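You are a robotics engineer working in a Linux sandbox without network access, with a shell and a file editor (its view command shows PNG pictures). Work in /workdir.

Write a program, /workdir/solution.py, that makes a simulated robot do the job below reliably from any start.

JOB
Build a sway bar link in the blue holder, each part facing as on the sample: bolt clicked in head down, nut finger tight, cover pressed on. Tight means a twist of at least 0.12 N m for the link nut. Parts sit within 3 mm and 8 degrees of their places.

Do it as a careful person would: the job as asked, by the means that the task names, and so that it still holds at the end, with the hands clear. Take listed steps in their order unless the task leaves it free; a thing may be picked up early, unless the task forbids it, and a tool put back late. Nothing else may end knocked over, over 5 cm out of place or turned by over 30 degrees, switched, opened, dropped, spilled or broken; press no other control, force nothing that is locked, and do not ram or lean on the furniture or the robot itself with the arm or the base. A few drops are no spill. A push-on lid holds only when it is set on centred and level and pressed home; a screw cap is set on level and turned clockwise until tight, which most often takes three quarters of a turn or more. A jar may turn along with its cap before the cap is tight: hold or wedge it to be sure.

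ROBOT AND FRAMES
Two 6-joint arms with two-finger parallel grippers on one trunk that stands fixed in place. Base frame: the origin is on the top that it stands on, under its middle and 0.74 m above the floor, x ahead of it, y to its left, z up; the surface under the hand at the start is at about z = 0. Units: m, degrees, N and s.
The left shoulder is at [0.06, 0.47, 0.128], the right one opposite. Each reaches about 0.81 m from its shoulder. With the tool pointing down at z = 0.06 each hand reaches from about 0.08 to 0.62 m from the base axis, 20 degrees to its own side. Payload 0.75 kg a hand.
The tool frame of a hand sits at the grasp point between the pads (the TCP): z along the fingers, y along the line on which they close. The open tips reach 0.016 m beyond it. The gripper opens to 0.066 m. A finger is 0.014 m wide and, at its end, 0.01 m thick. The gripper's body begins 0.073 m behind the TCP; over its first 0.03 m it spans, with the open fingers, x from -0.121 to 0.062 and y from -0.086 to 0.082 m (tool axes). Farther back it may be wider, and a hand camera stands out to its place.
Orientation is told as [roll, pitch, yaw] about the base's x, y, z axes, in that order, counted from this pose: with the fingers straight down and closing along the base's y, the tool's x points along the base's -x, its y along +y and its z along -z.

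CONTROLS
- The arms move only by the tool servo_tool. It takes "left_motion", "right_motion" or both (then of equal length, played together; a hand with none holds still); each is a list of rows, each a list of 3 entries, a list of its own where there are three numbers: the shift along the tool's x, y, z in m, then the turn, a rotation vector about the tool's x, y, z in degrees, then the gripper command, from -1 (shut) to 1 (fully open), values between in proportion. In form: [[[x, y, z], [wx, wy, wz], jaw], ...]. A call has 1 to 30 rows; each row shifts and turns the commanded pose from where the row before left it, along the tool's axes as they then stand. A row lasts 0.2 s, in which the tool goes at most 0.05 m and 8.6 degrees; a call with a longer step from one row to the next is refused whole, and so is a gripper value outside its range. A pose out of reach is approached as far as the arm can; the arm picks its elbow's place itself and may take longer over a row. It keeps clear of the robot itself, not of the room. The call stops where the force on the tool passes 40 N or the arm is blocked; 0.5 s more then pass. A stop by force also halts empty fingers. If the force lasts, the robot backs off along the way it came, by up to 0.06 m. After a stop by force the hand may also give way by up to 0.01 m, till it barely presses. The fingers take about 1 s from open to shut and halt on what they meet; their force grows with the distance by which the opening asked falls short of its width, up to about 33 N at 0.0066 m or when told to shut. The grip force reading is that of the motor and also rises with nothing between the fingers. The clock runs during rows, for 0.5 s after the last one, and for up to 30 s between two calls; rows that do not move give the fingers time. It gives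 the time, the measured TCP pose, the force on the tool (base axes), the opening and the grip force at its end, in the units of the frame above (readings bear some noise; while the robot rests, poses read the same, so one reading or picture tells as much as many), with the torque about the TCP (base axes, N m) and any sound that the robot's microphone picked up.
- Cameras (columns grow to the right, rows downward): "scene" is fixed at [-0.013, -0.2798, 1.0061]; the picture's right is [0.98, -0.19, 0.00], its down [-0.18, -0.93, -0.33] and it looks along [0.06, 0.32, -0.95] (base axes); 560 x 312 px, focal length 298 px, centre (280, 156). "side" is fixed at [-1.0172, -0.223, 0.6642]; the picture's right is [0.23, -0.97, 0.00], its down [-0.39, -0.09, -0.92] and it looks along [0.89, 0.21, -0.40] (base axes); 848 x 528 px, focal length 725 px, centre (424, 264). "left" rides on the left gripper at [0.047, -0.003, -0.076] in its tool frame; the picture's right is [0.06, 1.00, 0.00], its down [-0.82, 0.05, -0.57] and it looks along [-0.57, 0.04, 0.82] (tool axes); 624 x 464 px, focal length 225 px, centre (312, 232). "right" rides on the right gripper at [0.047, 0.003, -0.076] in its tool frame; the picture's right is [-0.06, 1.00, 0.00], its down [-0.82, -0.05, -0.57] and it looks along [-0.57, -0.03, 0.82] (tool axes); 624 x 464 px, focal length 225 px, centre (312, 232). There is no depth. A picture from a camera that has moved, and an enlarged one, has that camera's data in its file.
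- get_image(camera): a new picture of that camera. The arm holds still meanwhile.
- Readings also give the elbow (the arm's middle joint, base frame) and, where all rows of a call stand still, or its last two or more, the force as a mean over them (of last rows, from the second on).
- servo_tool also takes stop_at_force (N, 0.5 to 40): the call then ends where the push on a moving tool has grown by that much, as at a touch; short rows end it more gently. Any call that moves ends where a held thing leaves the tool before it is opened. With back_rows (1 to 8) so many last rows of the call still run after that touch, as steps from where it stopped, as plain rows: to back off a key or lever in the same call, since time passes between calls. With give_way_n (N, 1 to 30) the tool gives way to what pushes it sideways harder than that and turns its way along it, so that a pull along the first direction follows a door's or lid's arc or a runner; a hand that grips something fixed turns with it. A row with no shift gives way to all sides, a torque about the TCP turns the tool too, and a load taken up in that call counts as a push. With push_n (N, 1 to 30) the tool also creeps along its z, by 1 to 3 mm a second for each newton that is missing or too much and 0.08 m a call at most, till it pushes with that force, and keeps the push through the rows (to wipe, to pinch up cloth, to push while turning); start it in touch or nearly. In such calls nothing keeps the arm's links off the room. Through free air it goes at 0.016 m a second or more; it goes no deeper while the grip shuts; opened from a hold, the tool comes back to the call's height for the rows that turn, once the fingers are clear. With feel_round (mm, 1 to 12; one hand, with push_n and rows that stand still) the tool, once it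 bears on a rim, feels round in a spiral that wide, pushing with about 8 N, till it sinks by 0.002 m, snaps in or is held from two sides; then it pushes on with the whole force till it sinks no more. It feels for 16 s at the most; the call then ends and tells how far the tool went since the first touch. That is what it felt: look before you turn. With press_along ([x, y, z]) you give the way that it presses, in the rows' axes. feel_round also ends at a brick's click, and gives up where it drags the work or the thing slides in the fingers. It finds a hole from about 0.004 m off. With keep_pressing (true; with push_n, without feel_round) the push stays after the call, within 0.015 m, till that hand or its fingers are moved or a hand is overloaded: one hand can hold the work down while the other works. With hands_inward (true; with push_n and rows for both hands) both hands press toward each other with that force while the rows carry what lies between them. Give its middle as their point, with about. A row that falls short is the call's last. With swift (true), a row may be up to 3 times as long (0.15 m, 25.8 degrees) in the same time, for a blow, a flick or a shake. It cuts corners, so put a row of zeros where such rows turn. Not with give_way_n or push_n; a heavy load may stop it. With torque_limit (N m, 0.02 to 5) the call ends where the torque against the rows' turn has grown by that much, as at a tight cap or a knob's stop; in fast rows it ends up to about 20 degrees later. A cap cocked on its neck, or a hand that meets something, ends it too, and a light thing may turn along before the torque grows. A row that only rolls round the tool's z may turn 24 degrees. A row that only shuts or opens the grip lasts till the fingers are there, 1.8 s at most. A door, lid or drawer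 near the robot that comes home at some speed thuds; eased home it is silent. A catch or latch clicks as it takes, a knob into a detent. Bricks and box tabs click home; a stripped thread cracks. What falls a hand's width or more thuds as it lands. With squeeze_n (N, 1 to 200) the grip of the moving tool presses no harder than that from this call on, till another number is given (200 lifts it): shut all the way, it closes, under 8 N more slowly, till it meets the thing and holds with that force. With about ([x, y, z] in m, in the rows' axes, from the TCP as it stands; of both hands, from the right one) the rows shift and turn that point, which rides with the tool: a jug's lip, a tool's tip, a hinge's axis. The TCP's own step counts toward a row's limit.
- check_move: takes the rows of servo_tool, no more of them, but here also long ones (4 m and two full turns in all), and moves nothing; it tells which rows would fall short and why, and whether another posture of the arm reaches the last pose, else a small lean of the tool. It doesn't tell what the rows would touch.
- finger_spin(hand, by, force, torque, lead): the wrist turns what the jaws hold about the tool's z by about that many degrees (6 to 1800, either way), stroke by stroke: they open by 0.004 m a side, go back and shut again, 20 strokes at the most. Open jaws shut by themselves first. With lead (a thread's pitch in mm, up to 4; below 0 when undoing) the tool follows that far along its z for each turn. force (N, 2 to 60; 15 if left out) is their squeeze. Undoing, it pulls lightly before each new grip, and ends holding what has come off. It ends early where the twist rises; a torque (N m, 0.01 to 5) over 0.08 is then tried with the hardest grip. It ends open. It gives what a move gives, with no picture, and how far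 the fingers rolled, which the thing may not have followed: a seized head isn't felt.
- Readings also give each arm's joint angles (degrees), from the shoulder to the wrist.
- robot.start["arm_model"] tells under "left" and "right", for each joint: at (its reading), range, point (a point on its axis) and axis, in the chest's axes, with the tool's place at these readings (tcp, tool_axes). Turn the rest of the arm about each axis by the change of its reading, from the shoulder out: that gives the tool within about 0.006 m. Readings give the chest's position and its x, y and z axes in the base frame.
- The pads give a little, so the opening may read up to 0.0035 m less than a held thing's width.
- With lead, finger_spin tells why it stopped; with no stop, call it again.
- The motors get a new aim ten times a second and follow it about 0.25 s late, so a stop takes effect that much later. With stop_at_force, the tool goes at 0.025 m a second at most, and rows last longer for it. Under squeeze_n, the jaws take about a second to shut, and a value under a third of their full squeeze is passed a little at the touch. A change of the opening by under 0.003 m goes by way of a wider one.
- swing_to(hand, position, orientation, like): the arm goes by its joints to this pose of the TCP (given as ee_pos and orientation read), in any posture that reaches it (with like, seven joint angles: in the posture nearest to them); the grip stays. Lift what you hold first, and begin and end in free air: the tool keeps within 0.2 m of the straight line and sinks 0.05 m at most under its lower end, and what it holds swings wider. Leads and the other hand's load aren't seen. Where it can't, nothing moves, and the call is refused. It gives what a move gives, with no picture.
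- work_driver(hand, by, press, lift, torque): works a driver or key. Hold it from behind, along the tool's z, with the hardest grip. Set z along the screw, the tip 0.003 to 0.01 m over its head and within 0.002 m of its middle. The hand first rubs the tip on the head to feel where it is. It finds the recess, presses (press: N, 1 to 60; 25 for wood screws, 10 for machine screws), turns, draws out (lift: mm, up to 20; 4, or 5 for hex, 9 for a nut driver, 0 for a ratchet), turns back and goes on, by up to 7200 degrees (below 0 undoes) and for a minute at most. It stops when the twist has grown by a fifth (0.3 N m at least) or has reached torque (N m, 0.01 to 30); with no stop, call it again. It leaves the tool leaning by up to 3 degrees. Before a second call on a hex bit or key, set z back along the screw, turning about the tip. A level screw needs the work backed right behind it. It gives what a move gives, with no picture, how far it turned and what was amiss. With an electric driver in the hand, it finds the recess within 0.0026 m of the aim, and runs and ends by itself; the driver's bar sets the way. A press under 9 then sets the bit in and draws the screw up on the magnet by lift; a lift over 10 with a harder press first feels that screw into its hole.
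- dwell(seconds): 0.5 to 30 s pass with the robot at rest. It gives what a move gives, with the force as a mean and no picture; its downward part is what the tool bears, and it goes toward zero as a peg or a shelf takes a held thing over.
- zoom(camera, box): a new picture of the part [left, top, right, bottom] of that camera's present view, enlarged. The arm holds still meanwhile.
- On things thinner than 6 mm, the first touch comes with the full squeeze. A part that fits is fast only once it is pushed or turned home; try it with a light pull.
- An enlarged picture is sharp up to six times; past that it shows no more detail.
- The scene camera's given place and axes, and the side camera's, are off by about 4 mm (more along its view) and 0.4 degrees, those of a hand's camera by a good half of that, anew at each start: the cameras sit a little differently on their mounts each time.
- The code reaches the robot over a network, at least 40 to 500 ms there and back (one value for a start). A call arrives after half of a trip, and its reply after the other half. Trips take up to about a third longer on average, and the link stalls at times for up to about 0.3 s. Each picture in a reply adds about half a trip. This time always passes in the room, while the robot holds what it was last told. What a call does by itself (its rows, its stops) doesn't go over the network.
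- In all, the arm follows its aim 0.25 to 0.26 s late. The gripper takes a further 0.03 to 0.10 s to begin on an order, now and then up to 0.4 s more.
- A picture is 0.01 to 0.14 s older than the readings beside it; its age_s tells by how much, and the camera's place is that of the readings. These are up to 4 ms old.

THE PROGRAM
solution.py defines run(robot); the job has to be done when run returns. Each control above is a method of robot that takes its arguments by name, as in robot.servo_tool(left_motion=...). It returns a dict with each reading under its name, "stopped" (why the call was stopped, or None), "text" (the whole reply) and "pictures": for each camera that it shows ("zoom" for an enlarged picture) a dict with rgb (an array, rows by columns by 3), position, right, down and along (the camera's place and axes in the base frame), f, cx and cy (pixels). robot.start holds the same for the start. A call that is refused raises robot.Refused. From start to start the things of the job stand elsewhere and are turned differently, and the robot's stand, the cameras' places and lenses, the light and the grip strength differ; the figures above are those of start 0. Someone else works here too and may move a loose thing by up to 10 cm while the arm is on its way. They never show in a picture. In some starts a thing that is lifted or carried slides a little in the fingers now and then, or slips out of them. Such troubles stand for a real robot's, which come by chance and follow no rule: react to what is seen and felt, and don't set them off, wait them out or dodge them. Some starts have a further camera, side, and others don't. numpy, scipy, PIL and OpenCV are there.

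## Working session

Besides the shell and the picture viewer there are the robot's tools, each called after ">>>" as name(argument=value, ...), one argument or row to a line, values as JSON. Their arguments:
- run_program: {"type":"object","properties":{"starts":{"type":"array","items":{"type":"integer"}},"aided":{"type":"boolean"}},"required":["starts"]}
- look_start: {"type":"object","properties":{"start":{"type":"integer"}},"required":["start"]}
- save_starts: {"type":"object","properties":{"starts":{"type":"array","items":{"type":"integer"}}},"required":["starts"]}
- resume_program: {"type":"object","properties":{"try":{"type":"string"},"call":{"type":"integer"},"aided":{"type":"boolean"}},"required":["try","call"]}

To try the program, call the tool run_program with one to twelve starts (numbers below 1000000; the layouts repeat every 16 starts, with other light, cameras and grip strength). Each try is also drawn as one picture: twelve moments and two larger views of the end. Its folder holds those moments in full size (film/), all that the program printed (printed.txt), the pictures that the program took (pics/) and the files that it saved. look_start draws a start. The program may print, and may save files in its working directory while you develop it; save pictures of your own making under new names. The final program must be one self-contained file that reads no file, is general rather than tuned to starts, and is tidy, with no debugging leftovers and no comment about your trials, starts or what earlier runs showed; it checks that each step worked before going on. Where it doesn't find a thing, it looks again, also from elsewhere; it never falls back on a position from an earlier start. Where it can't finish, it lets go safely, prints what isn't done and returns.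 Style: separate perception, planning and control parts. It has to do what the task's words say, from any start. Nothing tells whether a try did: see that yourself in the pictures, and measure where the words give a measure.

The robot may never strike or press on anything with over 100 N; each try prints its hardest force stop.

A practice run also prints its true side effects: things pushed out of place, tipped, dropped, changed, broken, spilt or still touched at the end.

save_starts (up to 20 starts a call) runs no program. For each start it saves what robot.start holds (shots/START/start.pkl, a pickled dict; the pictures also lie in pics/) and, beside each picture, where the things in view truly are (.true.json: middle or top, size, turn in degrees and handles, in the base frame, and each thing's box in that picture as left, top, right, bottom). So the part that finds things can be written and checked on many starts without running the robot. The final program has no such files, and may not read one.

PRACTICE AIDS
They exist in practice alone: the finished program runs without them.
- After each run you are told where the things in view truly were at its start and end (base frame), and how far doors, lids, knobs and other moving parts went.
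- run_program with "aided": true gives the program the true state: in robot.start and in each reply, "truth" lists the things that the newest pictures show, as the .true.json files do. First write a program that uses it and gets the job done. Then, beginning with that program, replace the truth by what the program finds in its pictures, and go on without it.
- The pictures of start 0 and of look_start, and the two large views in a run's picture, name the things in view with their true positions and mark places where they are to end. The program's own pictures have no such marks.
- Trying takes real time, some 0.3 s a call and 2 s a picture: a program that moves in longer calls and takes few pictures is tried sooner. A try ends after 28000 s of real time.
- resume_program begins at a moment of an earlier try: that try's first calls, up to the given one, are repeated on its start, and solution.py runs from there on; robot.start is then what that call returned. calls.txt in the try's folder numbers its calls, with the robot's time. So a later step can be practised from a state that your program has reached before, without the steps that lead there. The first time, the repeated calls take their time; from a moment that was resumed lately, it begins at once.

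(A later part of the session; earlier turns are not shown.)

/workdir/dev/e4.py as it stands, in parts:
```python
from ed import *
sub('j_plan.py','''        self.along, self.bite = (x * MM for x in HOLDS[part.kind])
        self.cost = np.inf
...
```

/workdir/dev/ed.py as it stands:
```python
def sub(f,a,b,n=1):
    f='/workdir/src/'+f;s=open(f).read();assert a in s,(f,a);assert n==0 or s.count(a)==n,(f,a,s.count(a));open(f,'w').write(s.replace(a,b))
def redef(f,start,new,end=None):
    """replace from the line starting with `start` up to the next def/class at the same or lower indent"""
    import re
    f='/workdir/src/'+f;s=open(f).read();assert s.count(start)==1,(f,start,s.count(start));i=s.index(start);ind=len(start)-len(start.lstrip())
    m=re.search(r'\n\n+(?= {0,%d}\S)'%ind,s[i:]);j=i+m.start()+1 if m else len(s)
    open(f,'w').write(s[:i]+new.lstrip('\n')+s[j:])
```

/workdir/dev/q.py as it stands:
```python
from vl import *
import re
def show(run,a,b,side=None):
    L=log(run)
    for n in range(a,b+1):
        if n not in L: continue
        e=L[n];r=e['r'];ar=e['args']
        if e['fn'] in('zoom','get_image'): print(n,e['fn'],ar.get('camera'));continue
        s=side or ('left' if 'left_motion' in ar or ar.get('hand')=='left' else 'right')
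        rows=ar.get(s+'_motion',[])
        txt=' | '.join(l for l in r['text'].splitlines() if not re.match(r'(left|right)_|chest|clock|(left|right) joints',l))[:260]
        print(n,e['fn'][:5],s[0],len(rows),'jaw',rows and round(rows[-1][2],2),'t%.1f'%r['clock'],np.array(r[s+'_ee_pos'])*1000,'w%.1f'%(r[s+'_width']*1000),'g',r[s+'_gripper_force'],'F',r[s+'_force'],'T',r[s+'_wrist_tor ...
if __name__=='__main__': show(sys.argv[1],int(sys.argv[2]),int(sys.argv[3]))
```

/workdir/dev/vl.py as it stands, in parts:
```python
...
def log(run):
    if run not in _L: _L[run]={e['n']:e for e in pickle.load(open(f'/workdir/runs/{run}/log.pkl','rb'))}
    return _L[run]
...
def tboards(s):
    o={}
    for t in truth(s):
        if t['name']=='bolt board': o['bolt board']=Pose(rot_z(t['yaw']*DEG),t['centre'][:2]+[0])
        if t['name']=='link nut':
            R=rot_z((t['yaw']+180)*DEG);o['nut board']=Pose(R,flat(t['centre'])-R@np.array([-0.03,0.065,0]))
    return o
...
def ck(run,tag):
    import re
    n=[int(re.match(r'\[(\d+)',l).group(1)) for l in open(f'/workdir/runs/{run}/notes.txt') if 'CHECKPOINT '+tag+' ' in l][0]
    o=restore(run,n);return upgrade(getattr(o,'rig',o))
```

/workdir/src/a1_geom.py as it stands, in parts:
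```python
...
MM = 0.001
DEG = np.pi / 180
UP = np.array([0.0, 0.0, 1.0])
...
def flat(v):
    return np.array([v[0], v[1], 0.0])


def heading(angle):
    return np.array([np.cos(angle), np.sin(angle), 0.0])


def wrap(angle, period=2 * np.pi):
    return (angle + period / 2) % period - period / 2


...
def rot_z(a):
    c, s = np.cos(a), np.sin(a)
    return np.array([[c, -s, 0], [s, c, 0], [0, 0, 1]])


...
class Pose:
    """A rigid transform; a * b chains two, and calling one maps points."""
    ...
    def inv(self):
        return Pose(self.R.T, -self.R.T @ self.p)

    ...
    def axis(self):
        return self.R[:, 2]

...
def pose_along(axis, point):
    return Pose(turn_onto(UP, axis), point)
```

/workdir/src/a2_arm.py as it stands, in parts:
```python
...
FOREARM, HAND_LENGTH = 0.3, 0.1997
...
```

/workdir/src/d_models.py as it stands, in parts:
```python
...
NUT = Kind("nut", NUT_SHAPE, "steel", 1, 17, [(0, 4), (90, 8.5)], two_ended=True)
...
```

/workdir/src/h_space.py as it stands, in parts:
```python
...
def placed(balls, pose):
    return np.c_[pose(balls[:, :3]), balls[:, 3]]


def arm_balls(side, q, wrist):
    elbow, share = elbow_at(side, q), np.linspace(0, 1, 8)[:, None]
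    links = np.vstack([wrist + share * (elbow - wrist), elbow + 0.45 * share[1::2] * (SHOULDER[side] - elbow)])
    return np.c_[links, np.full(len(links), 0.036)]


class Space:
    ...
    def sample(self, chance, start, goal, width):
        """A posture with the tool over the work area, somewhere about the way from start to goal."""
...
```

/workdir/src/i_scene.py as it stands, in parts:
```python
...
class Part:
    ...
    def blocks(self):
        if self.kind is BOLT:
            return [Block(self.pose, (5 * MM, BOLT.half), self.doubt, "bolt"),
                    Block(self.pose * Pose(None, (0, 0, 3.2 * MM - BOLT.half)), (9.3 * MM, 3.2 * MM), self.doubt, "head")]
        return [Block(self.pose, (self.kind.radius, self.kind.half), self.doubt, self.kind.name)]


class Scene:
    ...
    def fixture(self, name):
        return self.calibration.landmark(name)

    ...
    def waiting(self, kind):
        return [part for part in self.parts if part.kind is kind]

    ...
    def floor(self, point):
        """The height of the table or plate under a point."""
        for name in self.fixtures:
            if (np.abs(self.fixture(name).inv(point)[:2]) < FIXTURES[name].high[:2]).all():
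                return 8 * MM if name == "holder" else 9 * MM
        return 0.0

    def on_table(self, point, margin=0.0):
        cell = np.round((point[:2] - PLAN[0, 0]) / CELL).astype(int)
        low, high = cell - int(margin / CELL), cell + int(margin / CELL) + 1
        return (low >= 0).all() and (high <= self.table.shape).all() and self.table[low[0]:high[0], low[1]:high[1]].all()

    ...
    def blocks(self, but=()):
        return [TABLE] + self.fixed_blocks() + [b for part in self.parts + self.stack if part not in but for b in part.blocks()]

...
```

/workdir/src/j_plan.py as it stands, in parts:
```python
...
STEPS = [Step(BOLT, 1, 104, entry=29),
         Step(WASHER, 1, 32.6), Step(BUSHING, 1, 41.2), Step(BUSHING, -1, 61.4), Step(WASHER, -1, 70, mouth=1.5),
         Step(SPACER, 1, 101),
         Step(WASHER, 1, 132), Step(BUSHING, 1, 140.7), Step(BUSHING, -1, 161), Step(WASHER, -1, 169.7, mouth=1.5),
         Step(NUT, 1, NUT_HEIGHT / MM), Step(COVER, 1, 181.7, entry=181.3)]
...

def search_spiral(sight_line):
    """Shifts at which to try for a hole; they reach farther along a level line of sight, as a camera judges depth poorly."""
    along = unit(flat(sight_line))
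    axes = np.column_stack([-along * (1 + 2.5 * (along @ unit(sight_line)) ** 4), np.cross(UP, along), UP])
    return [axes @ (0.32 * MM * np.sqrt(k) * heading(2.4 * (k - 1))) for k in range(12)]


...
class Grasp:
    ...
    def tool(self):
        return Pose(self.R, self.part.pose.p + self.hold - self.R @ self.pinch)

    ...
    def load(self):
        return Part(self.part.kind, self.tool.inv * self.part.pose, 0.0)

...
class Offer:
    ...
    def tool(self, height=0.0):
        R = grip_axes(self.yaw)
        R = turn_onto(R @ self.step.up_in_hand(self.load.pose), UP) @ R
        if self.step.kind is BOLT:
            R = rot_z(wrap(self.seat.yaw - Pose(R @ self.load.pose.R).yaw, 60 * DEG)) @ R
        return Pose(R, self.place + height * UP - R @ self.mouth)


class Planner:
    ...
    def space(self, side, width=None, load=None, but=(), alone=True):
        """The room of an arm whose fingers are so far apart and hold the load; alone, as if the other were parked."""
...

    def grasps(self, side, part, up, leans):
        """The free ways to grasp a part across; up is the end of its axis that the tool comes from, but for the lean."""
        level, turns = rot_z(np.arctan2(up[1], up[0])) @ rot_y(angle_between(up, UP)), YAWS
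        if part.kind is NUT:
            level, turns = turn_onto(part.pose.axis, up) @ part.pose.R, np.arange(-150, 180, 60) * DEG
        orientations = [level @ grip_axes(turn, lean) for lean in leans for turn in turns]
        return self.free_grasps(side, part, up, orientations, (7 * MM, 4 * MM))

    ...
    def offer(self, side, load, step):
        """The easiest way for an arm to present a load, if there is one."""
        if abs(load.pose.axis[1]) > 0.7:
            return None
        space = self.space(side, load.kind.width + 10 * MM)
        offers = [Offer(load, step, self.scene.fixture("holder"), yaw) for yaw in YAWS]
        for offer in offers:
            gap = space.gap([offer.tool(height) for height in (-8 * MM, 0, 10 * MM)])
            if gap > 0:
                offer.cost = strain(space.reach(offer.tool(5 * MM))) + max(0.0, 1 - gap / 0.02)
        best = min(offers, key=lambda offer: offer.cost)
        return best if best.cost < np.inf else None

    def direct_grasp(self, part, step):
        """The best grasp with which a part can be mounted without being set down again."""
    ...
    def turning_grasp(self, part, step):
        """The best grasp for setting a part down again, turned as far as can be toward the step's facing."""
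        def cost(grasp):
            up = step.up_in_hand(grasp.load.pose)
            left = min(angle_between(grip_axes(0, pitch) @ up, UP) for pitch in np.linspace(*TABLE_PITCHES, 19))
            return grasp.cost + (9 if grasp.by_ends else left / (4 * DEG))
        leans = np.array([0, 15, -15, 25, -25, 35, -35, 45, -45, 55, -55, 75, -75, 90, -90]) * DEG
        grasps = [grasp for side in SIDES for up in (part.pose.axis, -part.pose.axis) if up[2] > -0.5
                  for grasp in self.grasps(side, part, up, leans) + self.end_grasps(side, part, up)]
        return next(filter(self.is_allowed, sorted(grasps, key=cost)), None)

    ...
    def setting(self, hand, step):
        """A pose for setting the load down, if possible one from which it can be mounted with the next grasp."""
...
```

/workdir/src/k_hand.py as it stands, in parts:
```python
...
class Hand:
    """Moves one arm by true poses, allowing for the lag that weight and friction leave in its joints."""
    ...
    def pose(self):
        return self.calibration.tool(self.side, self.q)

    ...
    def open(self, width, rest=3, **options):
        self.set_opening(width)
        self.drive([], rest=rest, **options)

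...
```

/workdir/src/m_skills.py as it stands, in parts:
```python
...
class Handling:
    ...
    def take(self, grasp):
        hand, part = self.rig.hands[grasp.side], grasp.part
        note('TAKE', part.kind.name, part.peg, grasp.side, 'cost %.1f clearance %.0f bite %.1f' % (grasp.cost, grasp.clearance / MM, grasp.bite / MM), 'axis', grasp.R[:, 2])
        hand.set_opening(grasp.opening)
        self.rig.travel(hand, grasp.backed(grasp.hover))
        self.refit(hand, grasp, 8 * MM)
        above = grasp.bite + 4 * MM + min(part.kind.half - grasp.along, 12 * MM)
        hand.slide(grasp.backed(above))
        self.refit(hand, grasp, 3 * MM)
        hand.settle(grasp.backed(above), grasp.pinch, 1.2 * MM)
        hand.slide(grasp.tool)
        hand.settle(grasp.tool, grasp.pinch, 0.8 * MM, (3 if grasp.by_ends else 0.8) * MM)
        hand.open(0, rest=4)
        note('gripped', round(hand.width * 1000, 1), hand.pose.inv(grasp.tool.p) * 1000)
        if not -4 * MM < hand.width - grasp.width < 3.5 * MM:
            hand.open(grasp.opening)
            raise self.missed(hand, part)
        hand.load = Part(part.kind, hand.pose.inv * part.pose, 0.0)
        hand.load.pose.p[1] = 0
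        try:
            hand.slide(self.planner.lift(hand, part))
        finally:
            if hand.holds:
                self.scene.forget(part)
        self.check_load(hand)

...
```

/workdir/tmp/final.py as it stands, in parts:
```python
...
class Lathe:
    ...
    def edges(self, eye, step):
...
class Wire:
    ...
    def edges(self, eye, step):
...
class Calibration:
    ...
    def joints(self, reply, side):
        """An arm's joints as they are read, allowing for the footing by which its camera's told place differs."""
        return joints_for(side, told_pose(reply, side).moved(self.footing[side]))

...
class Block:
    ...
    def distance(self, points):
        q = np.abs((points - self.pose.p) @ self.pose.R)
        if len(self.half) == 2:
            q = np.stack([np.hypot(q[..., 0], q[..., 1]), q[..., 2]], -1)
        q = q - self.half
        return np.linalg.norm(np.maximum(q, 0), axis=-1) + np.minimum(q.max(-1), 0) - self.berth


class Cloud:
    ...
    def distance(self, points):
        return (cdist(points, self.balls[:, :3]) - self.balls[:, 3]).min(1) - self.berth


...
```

```bash
cd /workdir/dev; python3 - <<'EOF'
from ed import *
sub('j_plan.py','''    def grasps(self, side, part, up, leans):
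        """The free ways to grasp a part across; up is the end of its axis that the tool comes from, but for the lean."""
''','''    def grasps(self, side, part, up, leans, nut_turn=60):
        """The free ways to grasp a part across; up is the end of its axis that the tool comes from, but for the lean."""
''')
sub('j_plan.py','np.arange(-150, 180, 60) * DEG','np.arange(-150, 181, nut_turn) * DEG')
sub('j_plan.py','self.grasps(side, part, up, leans) + self.end_grasps','self.grasps(side, part, up, leans, nut_turn=30) + self.end_grasps')
sub('j_plan.py','''        if abs(load.pose.axis[1]) > 0.7:
            return None
''','''        if not is_mountable(load):
            return None
''')
sub('j_plan.py','''def search_spiral(''','''def is_mountable(load):
    """Whether a load is held across its axis and, if it is the nut, on two flats and square to the wrist's axis."""
    if load.kind is NUT:
        return abs(load.pose.axis[2]) > np.cos(8 * DEG) and abs(wrap(load.pose.yaw - 30 * DEG, 60 * DEG)) < 15 * DEG
    return abs(load.pose.axis[1]) < 0.7


def search_spiral(''')
EOF
grep -n "def yaw" -A3 ../src/a1_geom.py
cat > t8.py <<'EOF'
from vl import *
rng=np.random.default_rng(int(sys.argv[1]));Hand.may_reach=lambda s,p:True
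for run in sys.argv[2:]:
    rig=ck(run,'step 8');S=rig.scene;P=rig.planner;base=list(S.parts);H=S.fixture('holder').p
    st=STEPS[10];kind=NUT
    print('pegged',P.direct_grasp(S.waiting(NUT)[0],st) is not None)
    for i in range(6):
        while True:
            b=S.fixture(rng.choice(['bolt board','nut board'])).p;p=b+rng.uniform(-0.2,1)*(H-b)+np.r_[rng.normal(0,0.05,2),0]
            tilt,h=kind.rests[i>0];pose=pose_along(np.cos(tilt*DEG)*UP+np.sin(tilt*DEG)*heading(rng.uniform(0,7)),flat(p)+(h*MM+S.floor(p))*UP)
            if kind is NUT and tilt==0: pose=pose*Pose(rot_z(rng.uniform(0,7)))
            if kind is NUT and tilt: pose=max((pose*Pose(rot_z(a*DEG)) for a in range(0,60,2)),key=lambda q:q(NUT.shape.edges(np.array([.1,.1,.1]),0.002)[0])[:,2].min())
            part=Part(kind,pose,1.5*MM);S.parts=list(base);B=part.balls
            if min((bl.distance(B[:,:3])+bl.berth-B[:,3]).min() for bl in S.blocks()[1:])>-1.2*MM and S.on_table(p): break
        S.parts=base+[part];t=time.time()
        g=P.direct_grasp(part,st);r='direct'
        if not g: g=P.turning_grasp(part,st);r='turn'
        if not g: print('NONE',tilt,pose.p*1000);continue
        print(r,tilt,'axis',g.R[:,2],'y',g.R[:,1],'bite %.1f'%(g.bite*1000),g.load.pose.axis,g.load.pose.p*1000,end=' ')
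        if r=='turn':
            h=rig.hands[g.side];h.load=g.load;h.width=0.019;S.parts=base;tool=P.setting(h,st);print('set',tool.axis,(tool*h.load.pose).p*1000,st.tilt(tool*h.load.pose)/DEG,end='');h.load=None
        print(' %.0fs'%(time.time()-t))
EOF
python3 t8.py 1 051_start146 051_start148
```

```text
92:    def yaw(self):
93-        return float(np.arctan2(self.R[1, 0], self.R[0, 0]))
94-
95-    def moved(self, shift):
pegged True
direct 0 axis [ 0.  0. -1.] y [ 0.98 -0.18  0.  ] bite 2.2 [ 0.  0. -1.] [ 0.   0.  14.5]  0s
turn 90 axis [-0.13  0.22 -0.97] y [0.85 0.52 0.01] bite 2.5 [0.97 0.   0.26] [ 0.   0.  14.2] set [ 0.41 -0.71 -0.57] [ 280.   -320.     10.89] 19.999999999999993 1s
turn 90 axis [-0.04 -0.26 -0.97] y [-0.99  0.15  0.01] bite 2.5 [-0.97 -0.   -0.26] [ 0.   0.  14.2] set [-0.14  0.81 -0.57] [240.    80.    10.89] 20.00000000000001 1s
turn 90 axis [-0.09 -0.24 -0.97] y [-0.94  0.34 -0.  ] bite 2.5 [ 0.97 -0.    0.26] [ 0.  -0.  14.2] set [-0.82 -0.   -0.57] [240.    80.    10.89] 20.00000000000001 1s
turn 90 axis [-0.55 -0.16 -0.82] y [-0.27  0.96  0.  ] bite 2.5 [-0.82  0.   -0.57] [ 0.   0.  14.2] set [-0.64 -0.   -0.77] [240.    80.     9.94] 14.999999999999995 1s
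turn 90 axis [-0.55  0.18 -0.82] y [0.31 0.95 0.  ] bite 2.5 [-0.82  0.   -0.57] [ 0.   0.  14.2] set [ 0.49  0.41 -0.77] [240.    80.     9.94] 15.000000000000018 1s
pegged True
NONE 0 [105.1   34.92  12.  ]
turn 90 axis [-0.41  0.4  -0.82] y [0.7  0.72 0.01] bite 2.5 [-0.82 -0.   -0.57] [ 0.   0.  14.2] set [-0.32 -0.56 -0.77] [ -20.   -160.      9.94] 14.99999999999997 1s
turn 90 axis [-0.19  0.54 -0.82] y [0.94 0.34 0.  ] bite 2.5 [0.82 0.   0.57] [ 0.   0.  14.2] set [-0.32 -0.56 -0.77] [ -20.   -160.      9.94] 14.999999999999995 1s
NONE 90 [ 90.78 149.05  17.5 ]
turn 90 axis [-0.5   0.28 -0.82] y [0.48 0.88 0.01] bite 2.5 [-0.82 -0.   -0.57] [ 0.   0.  14.2] set [-0.32 -0.56 -0.77] [ -20.   -160.      9.94] 14.99999999999997 0s
turn 90 axis [ 0.16 -0.2  -0.97] y [-0.79 -0.62 -0.  ] bite 2.5 [ 0.97 -0.    0.26] [ 0.   0.  14.2] set [-0.82 -0.   -0.57] [ -20.   -160.     10.89] 20.00000000000001 1s
```

```bash
cd /workdir/dev; for r in 147:395:412 150:528:547 148:290:303; do IFS=: read s a b <<< $r; echo == $s; awk -F'[][]' -v a=$((a-3)) -v b=$b '$2>=a && $2<=b' ../runs/051_start$s/notes.txt | grep -v "sample\|seen spacer" | cut -c1-170; done; python3 q.py 051_start147 405 410 | cut -c1-130; python3 q.py 051_start150 541 546 | cut -c1-130; python3 - <<'EOF'
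import glob,re,numpy as np
D=[]
for f in glob.glob('/workdir/runs/051*/notes.txt'):
    for l in open(f):
        if 'drift' in l:
            d=np.array(l.split('drift [')[1].split(']')[0].split(),float);D.append(np.abs(d).max())
            if D[-1]>0.7: print(f[-13:-10],l[:150].strip())
print(len(D),np.percentile(D,[50,90,97,99]))
EOF
```

```text
== 147
[392] gripped 28.0 [-2.41 -0.44  0.52]
[394] load 0.65 [-1.18  0.13  0.8  -0.69 -8.52 -0.02] [-1.22  0.13 15.47] [ 21.46  -0.95 -53.12]
[394] SET DOWN [270.65  69.11  21.26] axis [-0.66 -0.56 -0.5 ] tilt 98.00268664985443
[398] set [-0.1  -0.69 -0.23] [-3.   3.   5.7]
[403] examined bushing [259.9   59.31  14.36] [0.75 0.65 0.13] -> [259.43  56.83  13.95] [0.71 0.59 0.38] [(0.73, 67), (0.29, 174), (0.27, 128), (0.26, 96), (0.22, 117)]
[403] TAKE bushing None left cost 2.9 clearance 7 bite 7.0 axis [ 0.36  0.52 -0.78]
[405] refit bushing 0.68 [-1.23  1.81  1.1   0.14 -0.36  0.29] [258.2   58.64  15.06]
[407] refit bushing 0.67 [ 0.09 -0.51 -0.43 -0.06  0.05  0.04] [258.29  58.13  14.62]
[410] TROUBLE the left hand does not get where it should
== 150
[528]    seen bushing [115.59 -22.54   9.78] [-0.02  0.03  1.  ] 0.63 0.84
[530] examined bushing [115.59 -22.54   9.78] [-0.02  0.03  1.  ] -> [115.13 -21.03  10.75] [-0. -0.  1.] [(0.7, 0), (0.7, 0), (0.37, 70), (0.33, 176), (0.33, 91)]
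[530] TAKE bushing None right cost 2.9 clearance 7 bite 6.7 axis [-0.05  0.42 -0.91]
[532] refit bushing 0.83 [ 0.38 -1.52  0.38  0.57  0.21  0.  ] [115.52 -22.55  11.13]
[534] refit bushing 0.8 [-0.38 -0.19  0.19 -0.32  0.11 -0.01] [115.13 -22.74  11.33]
[534] settled 0 [-0.21  0.69  1.56] 0.47 [0.5  0.07 0.09] drift [0. 0. 0. 0. 0. 0.] [ 0.05 -0.01  0.06  0.18 -0.17 -0.12]
[535] settled 0 [ 0.4   0.3  -0.25] 0.59 [0.1  0.06 0.03] drift [0. 0. 0. 0. 0. 0.] [ 0.05  0.02  0.05  0.32 -0.21 -0.29]
[536] gripped 26.5 [-1.53  2.14 -0.31]
[538] load 0.7 [ 0.95 -0.04  0.21 -0.33 -0.07 -0.25] [ 1.42 -0.04  9.85] [ 24.02  -0.16 -52.02]
[538] SET DOWN [253.98  95.    20.93] axis [ 0.66  0.56 -0.5 ] tilt 95.21760000948768
[542] set [ 4.28 -1.19  1.64] [ 1.1 -5.3  6.3]
[546] STOPPED stops so far: 1, the hardest at 40 N | stopped in row 5 (right hand): the force on the tool passed its limit at 40 N (the readings are from after the stop);
[546] TROUBLE the right arm was stopped: stopped in row 5 (right hand): the force on the tool passed its limit at 40 N (the readings are from after the stop); the command
== 148
[289] examined spacer [ 205.73 -122.81    8.05] [ 0.55  0.8  -0.22] -> [ 213.62 -126.      8.55] [0.52 0.85 0.01] [(0.58, 87), (0.67, 89), (0.3, 7), (0.21, 101), (0.2, 98
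[289] TAKE spacer None right cost 0.6 clearance 7 bite 4.0 axis [-0.26 -0.42 -0.87]
[291] refit spacer 0.72 [-0.65 -0.2   0.96 -1.52  0.93  0.03] [ 212.96 -126.2     9.51]
[293] refit spacer 0.66 [ 0.23  0.25  0.25  0.2  -0.12  0.02] [ 213.19 -125.95    9.76]
[294] settled 1 [0.53 0.5  1.17] 0.41 [-0.18 -0.05 -0.08] drift [ 0.   -0.03  0.    0.05  0.04  0.  ] [ 0.1   0.25 -0.26  0.05  0.22  0.16]
[295] settled 0 [-0.25 -0.46 -0.73] 0.25 [ 0.18 -0.08  0.07] drift [0. 0. 0. 0. 0. 0.] [ 0.1   0.25 -0.12  0.05  0.06  0.16]
[296] gripped 14.6 [-0.04 -1.59  0.91]
[298] load 0.58 [ 0.32 -0.18  0.1  -0.15 -3.08  0.52] [-4.67 -0.18  9.67] [-48.74  -0.4  -30.11]
[298] OFFER right cost 2.5 [  60.5    31.1    65.52   55.44  102.41 -106.42]
[298] CHECKPOINT held spacer t=524
[300] settled 0 [ 0.29 -0.29 -0.16] 0.39 [0.13 0.23 0.23] drift [0. 0. 0. 0. 0. 0.] [ 0.   -0.06  0.15  0.32  0.01  0.07]
[301] load 0.59 [-0.07  0.22 -0.01  0.1   2.12 -0.22] [-4.74  0.04  9.66] [-49.82  -0.16 -28.29]
[302] sight 0.48 179 [-2.51  0.5  -6.67  0.39 -0.45  0.13] [128.12   2.05 167.33]
[302] TROUBLE the top of the link is not seen
[303] OFFER right cost 2.6 [  60.13   31.82   65.61   57.21  103.1  -106.73]
[303] CHECKPOINT held spacer t=535
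405 zoom left
406 servo l 9 jaw 0.24 t696.6 [243.6  26.5  49.4] w41.1 g 0.1 F [5.4, -22.3, 5.6] T 0.15 q6 -61.0  
407 zoom left
408 servo l 9 jaw 0.24 t699.5 [244.5  28.2  51.5] w41.1 g 0.1 F [-4.6, 27.5, 15.0] T 0.14 q6 -62.0  
409 servo l 1 jaw 0.24 t700.4 [244.9  27.9  51.6] w41.1 g 0.0 F [-4.6, 26.0, 16.8] T 0.26 q6 -61.9  
410 servo l 1 jaw 0.24 t701.2 [245.8  27.6  52.4] w41.1 g 0.0 F [-4.2, 27.6, 16.5] T 0.03 q6 -61.8  
541 servo r 5 jaw -1.0 t736.7 [263.1  86.6  17.7] w26.3 g 32.5 F [1.9, -10.3, 12.0] T 0.01 q6 124.1  
542 servo r 3 jaw -1.0 t738.1 [262.8  87.   17.8] w26.3 g 33.6 F [1.1, -5.3, 6.3] T -0.53 q6 123.3  
543 servo r 3 jaw 0.16 t739.5 [262.4  87.4  17.4] w38.3 g 0.1 F [2.2, 1.5, 4.8] T -0.44 q6 123.9  
544 servo r 8 jaw 0.16 t741.7 [262.1  85.2  43.7] w38.3 g 0.0 F [4.3, 5.1, -10.1] T -0.45 q6 114.3  
545 servo r 7 jaw 0.16 t743.7 [261.3  84.9  67.7] w38.3 g 0.0 F [6.3, 4.0, -12.7] T -0.03 q6 105.6  
546 servo r 30 jaw 0.16 t746.8 [275.8  35.6  88.9] w38.3 g 0.1 F [-1.7, -13.6, 2.0] T -0.46 q6 103.5 stopped in row 5 (right hand)
147 [391] settled 12 [-1.66 -0.12 -0.87] 1.35 [ 0.12 -1.34  0.29] drift [-0.11  1.24  0.    0.83  0.17 -0.27] [-0.33  1.39  0.08  0.54  0.04  0.06]
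147 [442] settled 11 [ 0.33  0.94 -1.37] 0.7 [-0.87  1.82  0.82] drift [ 0.1   0.86  0.11 -0.04  0.22  0.02] [ 0.23  0.97  0.25 -0.    0.19  0.01]
146 [462] settled 11 [ 0.31 -1.02 -1.37] 0.45 [ 0.2   0.41 -0.15] drift [ 0.    0.86  0.    0.76 -0.64  0.  ] [ 0.1   0.88  0.19  0.67 -0.75 -0.05]
146 [924] UNSETTLED [ 1.3   0.68 -2.4 ] [ 0.57  0.81 -0.  ] drift [ 0.34  1.43  0.12 -0.28 -0.03 -0.16] [ 0.32  1.5   0.37 -0.06 -0.09 -0.21]
337 [0.03   0.184  0.3892 0.7844]
```

```bash
cd /workdir/dev; cat > t9.py <<'EOF'
from vl import *
for run,side,ns in (('051_start147','left',(389,391,404,406,408,410)),('051_start150','right',(539,541,543,544,545,546))):
    rig=ck(run,'step 8');L=log(run);S=rig.scene;H=S.fixture('holder').p;h=rig.hands[side];print(run,H*1000,S.sample.p*1000,len(S.stack))
    for n in ns:
        if L[n]['fn']!='servo_tool': continue
        h.q=rig.calibration.joints(L[n]['r'],side);h.width=L[n]['r'][side+'_width'];t=h.pose
        sp=rig.planner.space(side);B=np.vstack([placed(sp.balls,t),arm_balls(side,h.true_joints,t.p-HAND_LENGTH*t.axis)])
        near=sorted((round(float((b.distance(B[:,:3])+b.berth-B[:,3]).min()*1000)),b.name) for b in sp.blocks)[:3]
        print(n,'tip',(t.inv(H+0.186*UP)*1000).round(),'z140',(t.inv(H+0.14*UP)*1000).round(),'z100',(t.inv(H+0.1*UP)*1000).round(),'q',(h.q/DEG).round(),near,L[n]['r'][side+'_force'])
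EOF
python3 t9.py; sed -n 110,198p ../src/h_space.py | head -40; cat ../src/a2_arm.py | sed -n 7,22p
```

```text
051_start147 [126.59  -0.44   0.  ] [-93.73  87.58   0.  ] 8
389 tip [-233.  146.    4.] z140 [-214.  130.   43.] z100 [-197.  116.   76.] q [-37.   9. 126. -44.  48. 155.] [(-8, 'bushing'), (-2, 'peg'), (6, 'nut board')] [-5.9, 9.2, 19.8]
391 tip [-235.  146.    3.] z140 [-216.  130.   42.] z100 [-199.  116.   75.] q [-37.   9. 126. -43.  48. 154.] [(-7, 'bushing'), (-1, 'peg'), (5, 'nut board')] [-6.5, 9.7, 19.6]
404 tip [ -14.  -80. -156.] z140 [ -41.  -73. -120.] z100 [-65. -68. -89.] q [-79.  48.  55.  29. 101.  63.] [(14, 'washer'), (17, 'bushing'), (21, 'bolt')] [0.6, 26.2, 1.9]
406 tip [ -15.  -71. -164.] z140 [ -42.  -65. -128.] z100 [-66. -60. -96.] q [-79.  45.  61.  28.  97.  61.] [(19, 'bolt'), (19, 'washer'), (22, 'bushing')] [5.4, -22.3, 5.6]
408 tip [ -16.  -71. -164.] z140 [ -44.  -64. -127.] z100 [-68. -59. -96.] q [-79.  46.  61.  29.  98.  62.] [(19, 'bolt'), (20, 'washer'), (20, 'washer')] [-4.6, 27.5, 15.0]
410 tip [ -16.  -71. -164.] z140 [ -44.  -65. -128.] z100 [-68. -60. -96.] q [-79.  46.  61.  29.  98.  62.] [(19, 'bolt'), (21, 'washer'), (21, 'washer')] [-4.2, 27.6, 16.5]
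051_start150 [124.23  49.76   0.  ] [342.89 -40.96   0.  ] 8
539 tip [ -37.   60. -179.] z140 [   2.   59. -156.] z100 [  37.   58. -137.] q [ 80.  34.  93. -87.  36. 117.] [(13, 'washer'), (15, 'bushing'), (23, 'spacer')] [2.0, -18.0, 8.4]
541 tip [ -75.   52. -196.] z140 [ -35.   52. -173.] z100 [  -1.   52. -153.] q [ 81.  39.  93. -93.  36. 124.] [(7, 'table'), (12, 'washer'), (14, 'spacer')] [1.9, -10.3, 12.0]
543 tip [ -75.   51. -196.] z140 [ -36.   51. -173.] z100 [  -1.   51. -152.] q [ 81.  39.  93. -93.  36. 124.] [(7, 'table'), (11, 'washer'), (14, 'holder')] [2.2, 1.5, 4.8]
544 tip [ -51.   51. -183.] z140 [ -11.   52. -159.] z100 [  23.   53. -138.] q [ 81.  36.  93. -86.  35. 114.] [(6, 'washer'), (9, 'bushing'), (15, 'spacer')] [4.3, 5.1, -10.1]
545 tip [ -29.   51. -170.] z140 [  10.   53. -145.] z100 [  44.   54. -124.] q [ 81.  33.  92. -79.  35. 106.] [(10, 'bushing'), (11, 'washer'), (18, 'bolt')] [6.3, 4.0, -12.7]
546 tip [  -8.   76. -157.] z140 [  30.   79. -131.] z100 [  63.   81. -109.] q [ 81.  27.  96. -71.  44. 103.] [(17, 'washer'), (20, 'bushing'), (26, 'spacer')] [-1.7, -13.6, 2.0]
            if near.any():
                np.minimum.at(least, near.nonzero()[0], block.distance(centres[near]) - radii[near])
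        return least

    def leeways(self, tools):
        """For each tool pose about how far the hand is from where the robot refuses poses to guard the arm's foot."""
        balls = np.array([placed(self.balls, tool) for tool in tools])
        distances = np.linalg.norm(balls[..., :3] - flat(SHOULDER[self.side]) - 0.06 * UP, axis=-1)
        return (distances - balls[..., 3]).min(1) - 0.11

    def gap(self, tools):
        """The least distance along some tool poses; below zero where the arm cannot take one of them."""
        joints = [self.reach(tool) for tool in tools]
        return -1.0 if any(q is None for q in joints) else float(self.gaps(tools, joints).min())

    def reach(self, tool):
        q = joints_for(self.side, tool)
        usable = q is not None and (q > SAFE_LOW).all() and (q < SAFE_HIGH).all() and wrist_radius(q) > 0.05
        return q if usable else None

    def margins(self, joints):
        tools = [tool_at(self.side, q) for q in joints]
        return np.c_[self.gaps(tools, joints), self.leeways(tools)]

    def route(self, start, goal, berth=20 * MM):
        """Joint waypoints from start to goal that keep the berth, but for as near as the two ends lie."""
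        ends = np.array([start, goal])
        end_margins = self.margins(ends)

        def wanted(joints):
            away = np.array([stride(joints, end) for end in ends])
            return np.minimum((berth, 25 * MM), (end_margins[:, None] - 1.5 * MM + 0.1 * away[..., None]).min(0))

        def free(a, b):
            joints = np.linspace(a, b, int(stride(a, b) / (8 * MM)) + 2)
            return all((self.margins(part) >= wanted(part)).all() for part in (joints[::5], joints))

        if free(start, goal):
            return [start, goal]
        path = self.grow_trees(start, goal, free)
SIDES = ("left", "right")
SHOULDER = {"left": np.array([0.06, 0.47, 0.128]), "right": np.array([0.06, -0.47, 0.128])}
HAND_CAMERA = {"left": (0.047, -0.003, -0.076), "right": (0.047, 0.003, -0.076)}
UPPER_ARM, UPPER_ARM_BEND = np.hypot(0.3, 0.05955), np.arctan2(0.05955, 0.3)
FOREARM, HAND_LENGTH = 0.3, 0.1997
JOINT_LOW = np.array([-175, -104, 2, -175, -105, -175]) * DEG
JOINT_HIGH = np.array([175, 70, 178, 175, 126, 175]) * DEG
FULL_WIDTH = 0.066
DOWN = np.diag([-1.0, 1.0, -1.0])


def elbow_at(side, q):
    return SHOULDER[side] + rot_z(q[0]) @ rot_y(q[1] + UPPER_ARM_BEND)[:, 2] * UPPER_ARM


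def wrist_radius(q):
```

```bash
cd /workdir; wc -l src/*.py; cat src/h_space.py
```

```text
   110 src/a1_geom.py
    60 src/a2_arm.py
   145 src/b_shapes.py
   228 src/c_fit.py
    85 src/d_models.py
   147 src/e_calib.py
    83 src/f_eyes.py
   271 src/g_detect.py
   198 src/h_space.py
   232 src/i_scene.py
   403 src/j_plan.py
   238 src/k_hand.py
   155 src/l_rig.py
   183 src/m_skills.py
   211 src/n_build.py
   131 src/o_job.py
  2880 total


# ======================================================================
# Planning: free space, and routes through it
# ======================================================================

class Block:
    """A box, or with two half sizes (radius, half length) a cylinder, that is kept clear of by a berth."""

    def __init__(self, pose, half, berth=0.0, name=""):
        self.pose, self.half, self.berth, self.name = pose, np.array(half, float), berth, name
        self.reach = norm(self.half) + berth

    def distance(self, points):
        q = np.abs((points - self.pose.p) @ self.pose.R)
        if len(self.half) == 2:
            q = np.stack([np.hypot(q[..., 0], q[..., 1]), q[..., 2]], -1)
        q = q - self.half
        return np.linalg.norm(np.maximum(q, 0), axis=-1) + np.minimum(q.max(-1), 0) - self.berth


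class Cloud:
    """Balls (x, y, z, radius) that are kept clear of like a block."""

    def __init__(self, balls, berth, name):
        self.balls, self.berth, self.name = balls, berth, name
        self.pose = Pose(None, balls[:, :3].mean(0))
        self.reach = (np.linalg.norm(balls[:, :3] - self.pose.p, axis=1) + balls[:, 3]).max() + berth

    def distance(self, points):
        return (cdist(points, self.balls[:, :3]) - self.balls[:, 3]).min(1) - self.berth


def column(at, radius, low, high, berth=0.0, name=""):
    return Block(Pose(None, (at[0], at[1], (low + high) / 2)), (radius, (high - low) / 2), berth, name)


ROBOT_BLOCKS = [Block(Pose(rot_y(-20 * DEG), (-0.103, 0, 0.377)), (0.017, 0.3), 4 * MM, "pole"),
                column((0, 0), 0.05, 0, 0.05, 2 * MM, "pole foot"), column((0, 0), 0.042, 0, 0.085, 2 * MM, "pole mount"),
                column((0, 0), 0.03, 0, 0.112, 2 * MM, "pole socket")]
for shoulder in SHOULDER.values():
    ROBOT_BLOCKS += [column(shoulder, 0.062, 0, 0.16, 4 * MM, "turret"),
                     column(shoulder, 0.105, 0, 0.02, 0, "arm foot"),
                     Block(Pose(None, (shoulder[0] - 0.13, shoulder[1], 0.035)), (0.07, 0.05, 0.035), 4 * MM, "arm box")]
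OUTSKIRTS = [Block(Pose(None, (x, y, 0.13)), (0.1, 0.25, 0.14), name="outskirts")
             for x, y in ((0.56, -0.2), (0.56, 0.2), (0.51, -0.67), (-0.36, -0.2), (-0.36, 0.2))]
TABLE = Block(Pose(None, (0, 0, -0.5)), (2, 2, 0.5), name="table")


def finger_balls():
    """Balls (x, y, z, radius) that fill a shut gripper's finger on the +y side."""
    balls = []
    for h in (1, 3, 6, 10, 15, 21, 28, 36, 46, 58, 72):
        inner, outer = 0.07 * h, min(2.2 + 0.42 * h, 31)
        r = (outer - inner) / 2
        low, high = max(-3.2 - 0.4 * h, -29) + r, min(8 + 0.3 * h, 29) - r
        balls += [(x, inner + r, 16.7 - h, r) for x in np.linspace(low, high, 3)]
    return np.array(balls) * MM


FINGER_BALLS = finger_balls()
BODY_BALLS = np.array([(x, y, -86, 17) for x in (-8, 8) for y in range(-70, 71, 20)]
                      + [(51, 0, -82, 13), (34, 0, -90, 12), (-96, 0, -102, 26), (-78, 0, -115, 26), (-45, 0, -122, 22)]
                      + [(0, 0, z, 30) for z in (-125, -160, -200)]) * MM


def gripper_balls(width):
    finger = FINGER_BALLS + [0, width / 2, 0, 0]
    return np.vstack([finger, finger * [1, -1, 1, 1], BODY_BALLS])


def part_balls(kind, pose):
    """Balls that fill a part."""
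    if kind is BOLT:
        balls = [(0, 0, z, 5) for z in range(-72, 80, 8)] + [(*heading(k)[:2] * 6, -78.8, 3.2) for k in np.arange(6) * 60 * DEG]
    else:
        radius, half = kind.radius / MM, kind.half / MM
        r = min(0.6 * radius, half)
        balls = [(*heading(a)[:2] * (radius - r), z, r) for a in np.arange(8) * 45 * DEG
                 for z in np.unique(np.linspace(r - half, half - r, int(half / r) + 1))]
    return placed(np.array(balls) * MM, pose)


def placed(balls, pose):
    return np.c_[pose(balls[:, :3]), balls[:, 3]]


def arm_balls(side, q, wrist):
    elbow, share = elbow_at(side, q), np.linspace(0, 1, 8)[:, None]
    links = np.vstack([wrist + share * (elbow - wrist), elbow + 0.45 * share[1::2] * (SHOULDER[side] - elbow)])
    return np.c_[links, np.full(len(links), 0.036)]


class Space:
    """The room that one arm has, with the balls that its hand and what it holds fill."""

    def __init__(self, side, blocks, balls):
        self.side, self.blocks, self.balls = side, blocks, balls

    def gaps(self, tools, joints=None):
        """For each tool pose the least distance to a block."""
        balls = np.array([placed(self.balls, tool) for tool in tools])
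        if joints is not None:
            arms = [arm_balls(self.side, q, tool.p - HAND_LENGTH * tool.axis) for q, tool in zip(joints, tools)]
            balls = np.concatenate([balls, arms], 1)
        centres, radii = balls[..., :3], balls[..., 3]
        least = np.full(len(tools), 0.05)
        for block in self.blocks:
            near = np.linalg.norm(centres - block.pose.p, axis=-1) < block.reach + radii + 0.05
            if near.any():
                np.minimum.at(least, near.nonzero()[0], block.distance(centres[near]) - radii[near])
        return least

    def leeways(self, tools):
        """For each tool pose about how far the hand is from where the robot refuses poses to guard the arm's foot."""
        balls = np.array([placed(self.balls, tool) for tool in tools])
        distances = np.linalg.norm(balls[..., :3] - flat(SHOULDER[self.side]) - 0.06 * UP, axis=-1)
        return (distances - balls[..., 3]).min(1) - 0.11

    def gap(self, tools):
        """The least distance along some tool poses; below zero where the arm cannot take one of them."""
        joints = [self.reach(tool) for tool in tools]
        return -1.0 if any(q is None for q in joints) else float(self.gaps(tools, joints).min())

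    def reach(self, tool):
        q = joints_for(self.side, tool)
        usable = q is not None and (q > SAFE_LOW).all() and (q < SAFE_HIGH).all() and wrist_radius(q) > 0.05
        return q if usable else None

    def margins(self, joints):
        tools = [tool_at(self.side, q) for q in joints]
        return np.c_[self.gaps(tools, joints), self.leeways(tools)]

    def route(self, start, goal, berth=20 * MM):
        """Joint waypoints from start to goal that keep the berth, but for as near as the two ends lie."""
        ends = np.array([start, goal])
        end_margins = self.margins(ends)

        def wanted(joints):
            away = np.array([stride(joints, end) for end in ends])
            return np.minimum((berth, 25 * MM), (end_margins[:, None] - 1.5 * MM + 0.1 * away[..., None]).min(0))

        def free(a, b):
            joints = np.linspace(a, b, int(stride(a, b) / (8 * MM)) + 2)
            return all((self.margins(part) >= wanted(part)).all() for part in (joints[::5], joints))

        if free(start, goal):
            return [start, goal]
        path = self.grow_trees(start, goal, free)
        return path and shortened(path, free)

    def grow_trees(self, start, goal, free):
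        chance = np.random.default_rng(0)
        trees = [[[start]], [[goal]]]
        for turn in range(500):
            mine, other = trees[turn % 2], trees[1 - turn % 2]
            aim = self.sample(chance, start, goal, min(1.0, 0.3 + turn / 80))
            if aim is None:
                continue
            branch = min(mine, key=lambda path: stride(path[-1], aim))
            share = min(1.0, chance.choice([0.04, 0.1, 0.3]) / max(stride(branch[-1], aim), 1e-9))
            aim = branch[-1] + share * (aim - branch[-1])
            if free(branch[-1], aim):
                mine.append(branch + [aim])
                for far in sorted(other, key=lambda path: stride(path[-1], aim))[:2]:
                    if free(aim, far[-1]):
                        path = mine[-1] + far[::-1]
                        return path[::-1] if turn % 2 else path
        return None

    def sample(self, chance, start, goal, width):
        """A posture with the tool over the work area, somewhere about the way from start to goal."""
        tool = tool_at(self.side, start + chance.uniform(-0.1, 1.1) * (goal - start))
        point = np.clip(tool.p + width * chance.normal(size=3) * [0.12, 0.12, 0.05] + 0.05 * UP,
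                        (-0.15, -0.45, 0.06), (0.36, 0.45, 0.33))
        upright = turn_onto(tool.axis, unit(tool.axis - chance.uniform(0, 2) * UP)) @ tool.R
        return self.reach(Pose(rot_z(width * chance.normal() * 60 * DEG) @ upright, point))


SAFE_LOW = np.maximum(JOINT_LOW + 7 * DEG, np.array([-180, -180, 24, -100, 15, -180]) * DEG)
SAFE_HIGH = JOINT_HIGH - np.array([7, 5, 5, 75, 5, 7]) * DEG
LEVERS = np.array([0.45, 0.45, 0.35, 0.2, 0.2, 0.12])


def stride(a, b):
    """About how far (m) the hand's parts move between two postures."""
    return np.linalg.norm((a - b) * LEVERS, axis=-1)


def shortened(path, free):
    for _ in range(2):
        dense = [path[0]] + [a + share * (b - a) for a, b in zip(path, path[1:]) for share in (0.33, 0.67, 1)]
        path, k = [dense[0]], 0
        while k < len(dense) - 1:
            k = next((j for j in range(len(dense) - 1, k + 1, -1) if free(dense[k], dense[j])), k + 1)
            path.append(dense[k])
        path.reverse()
    return path
```

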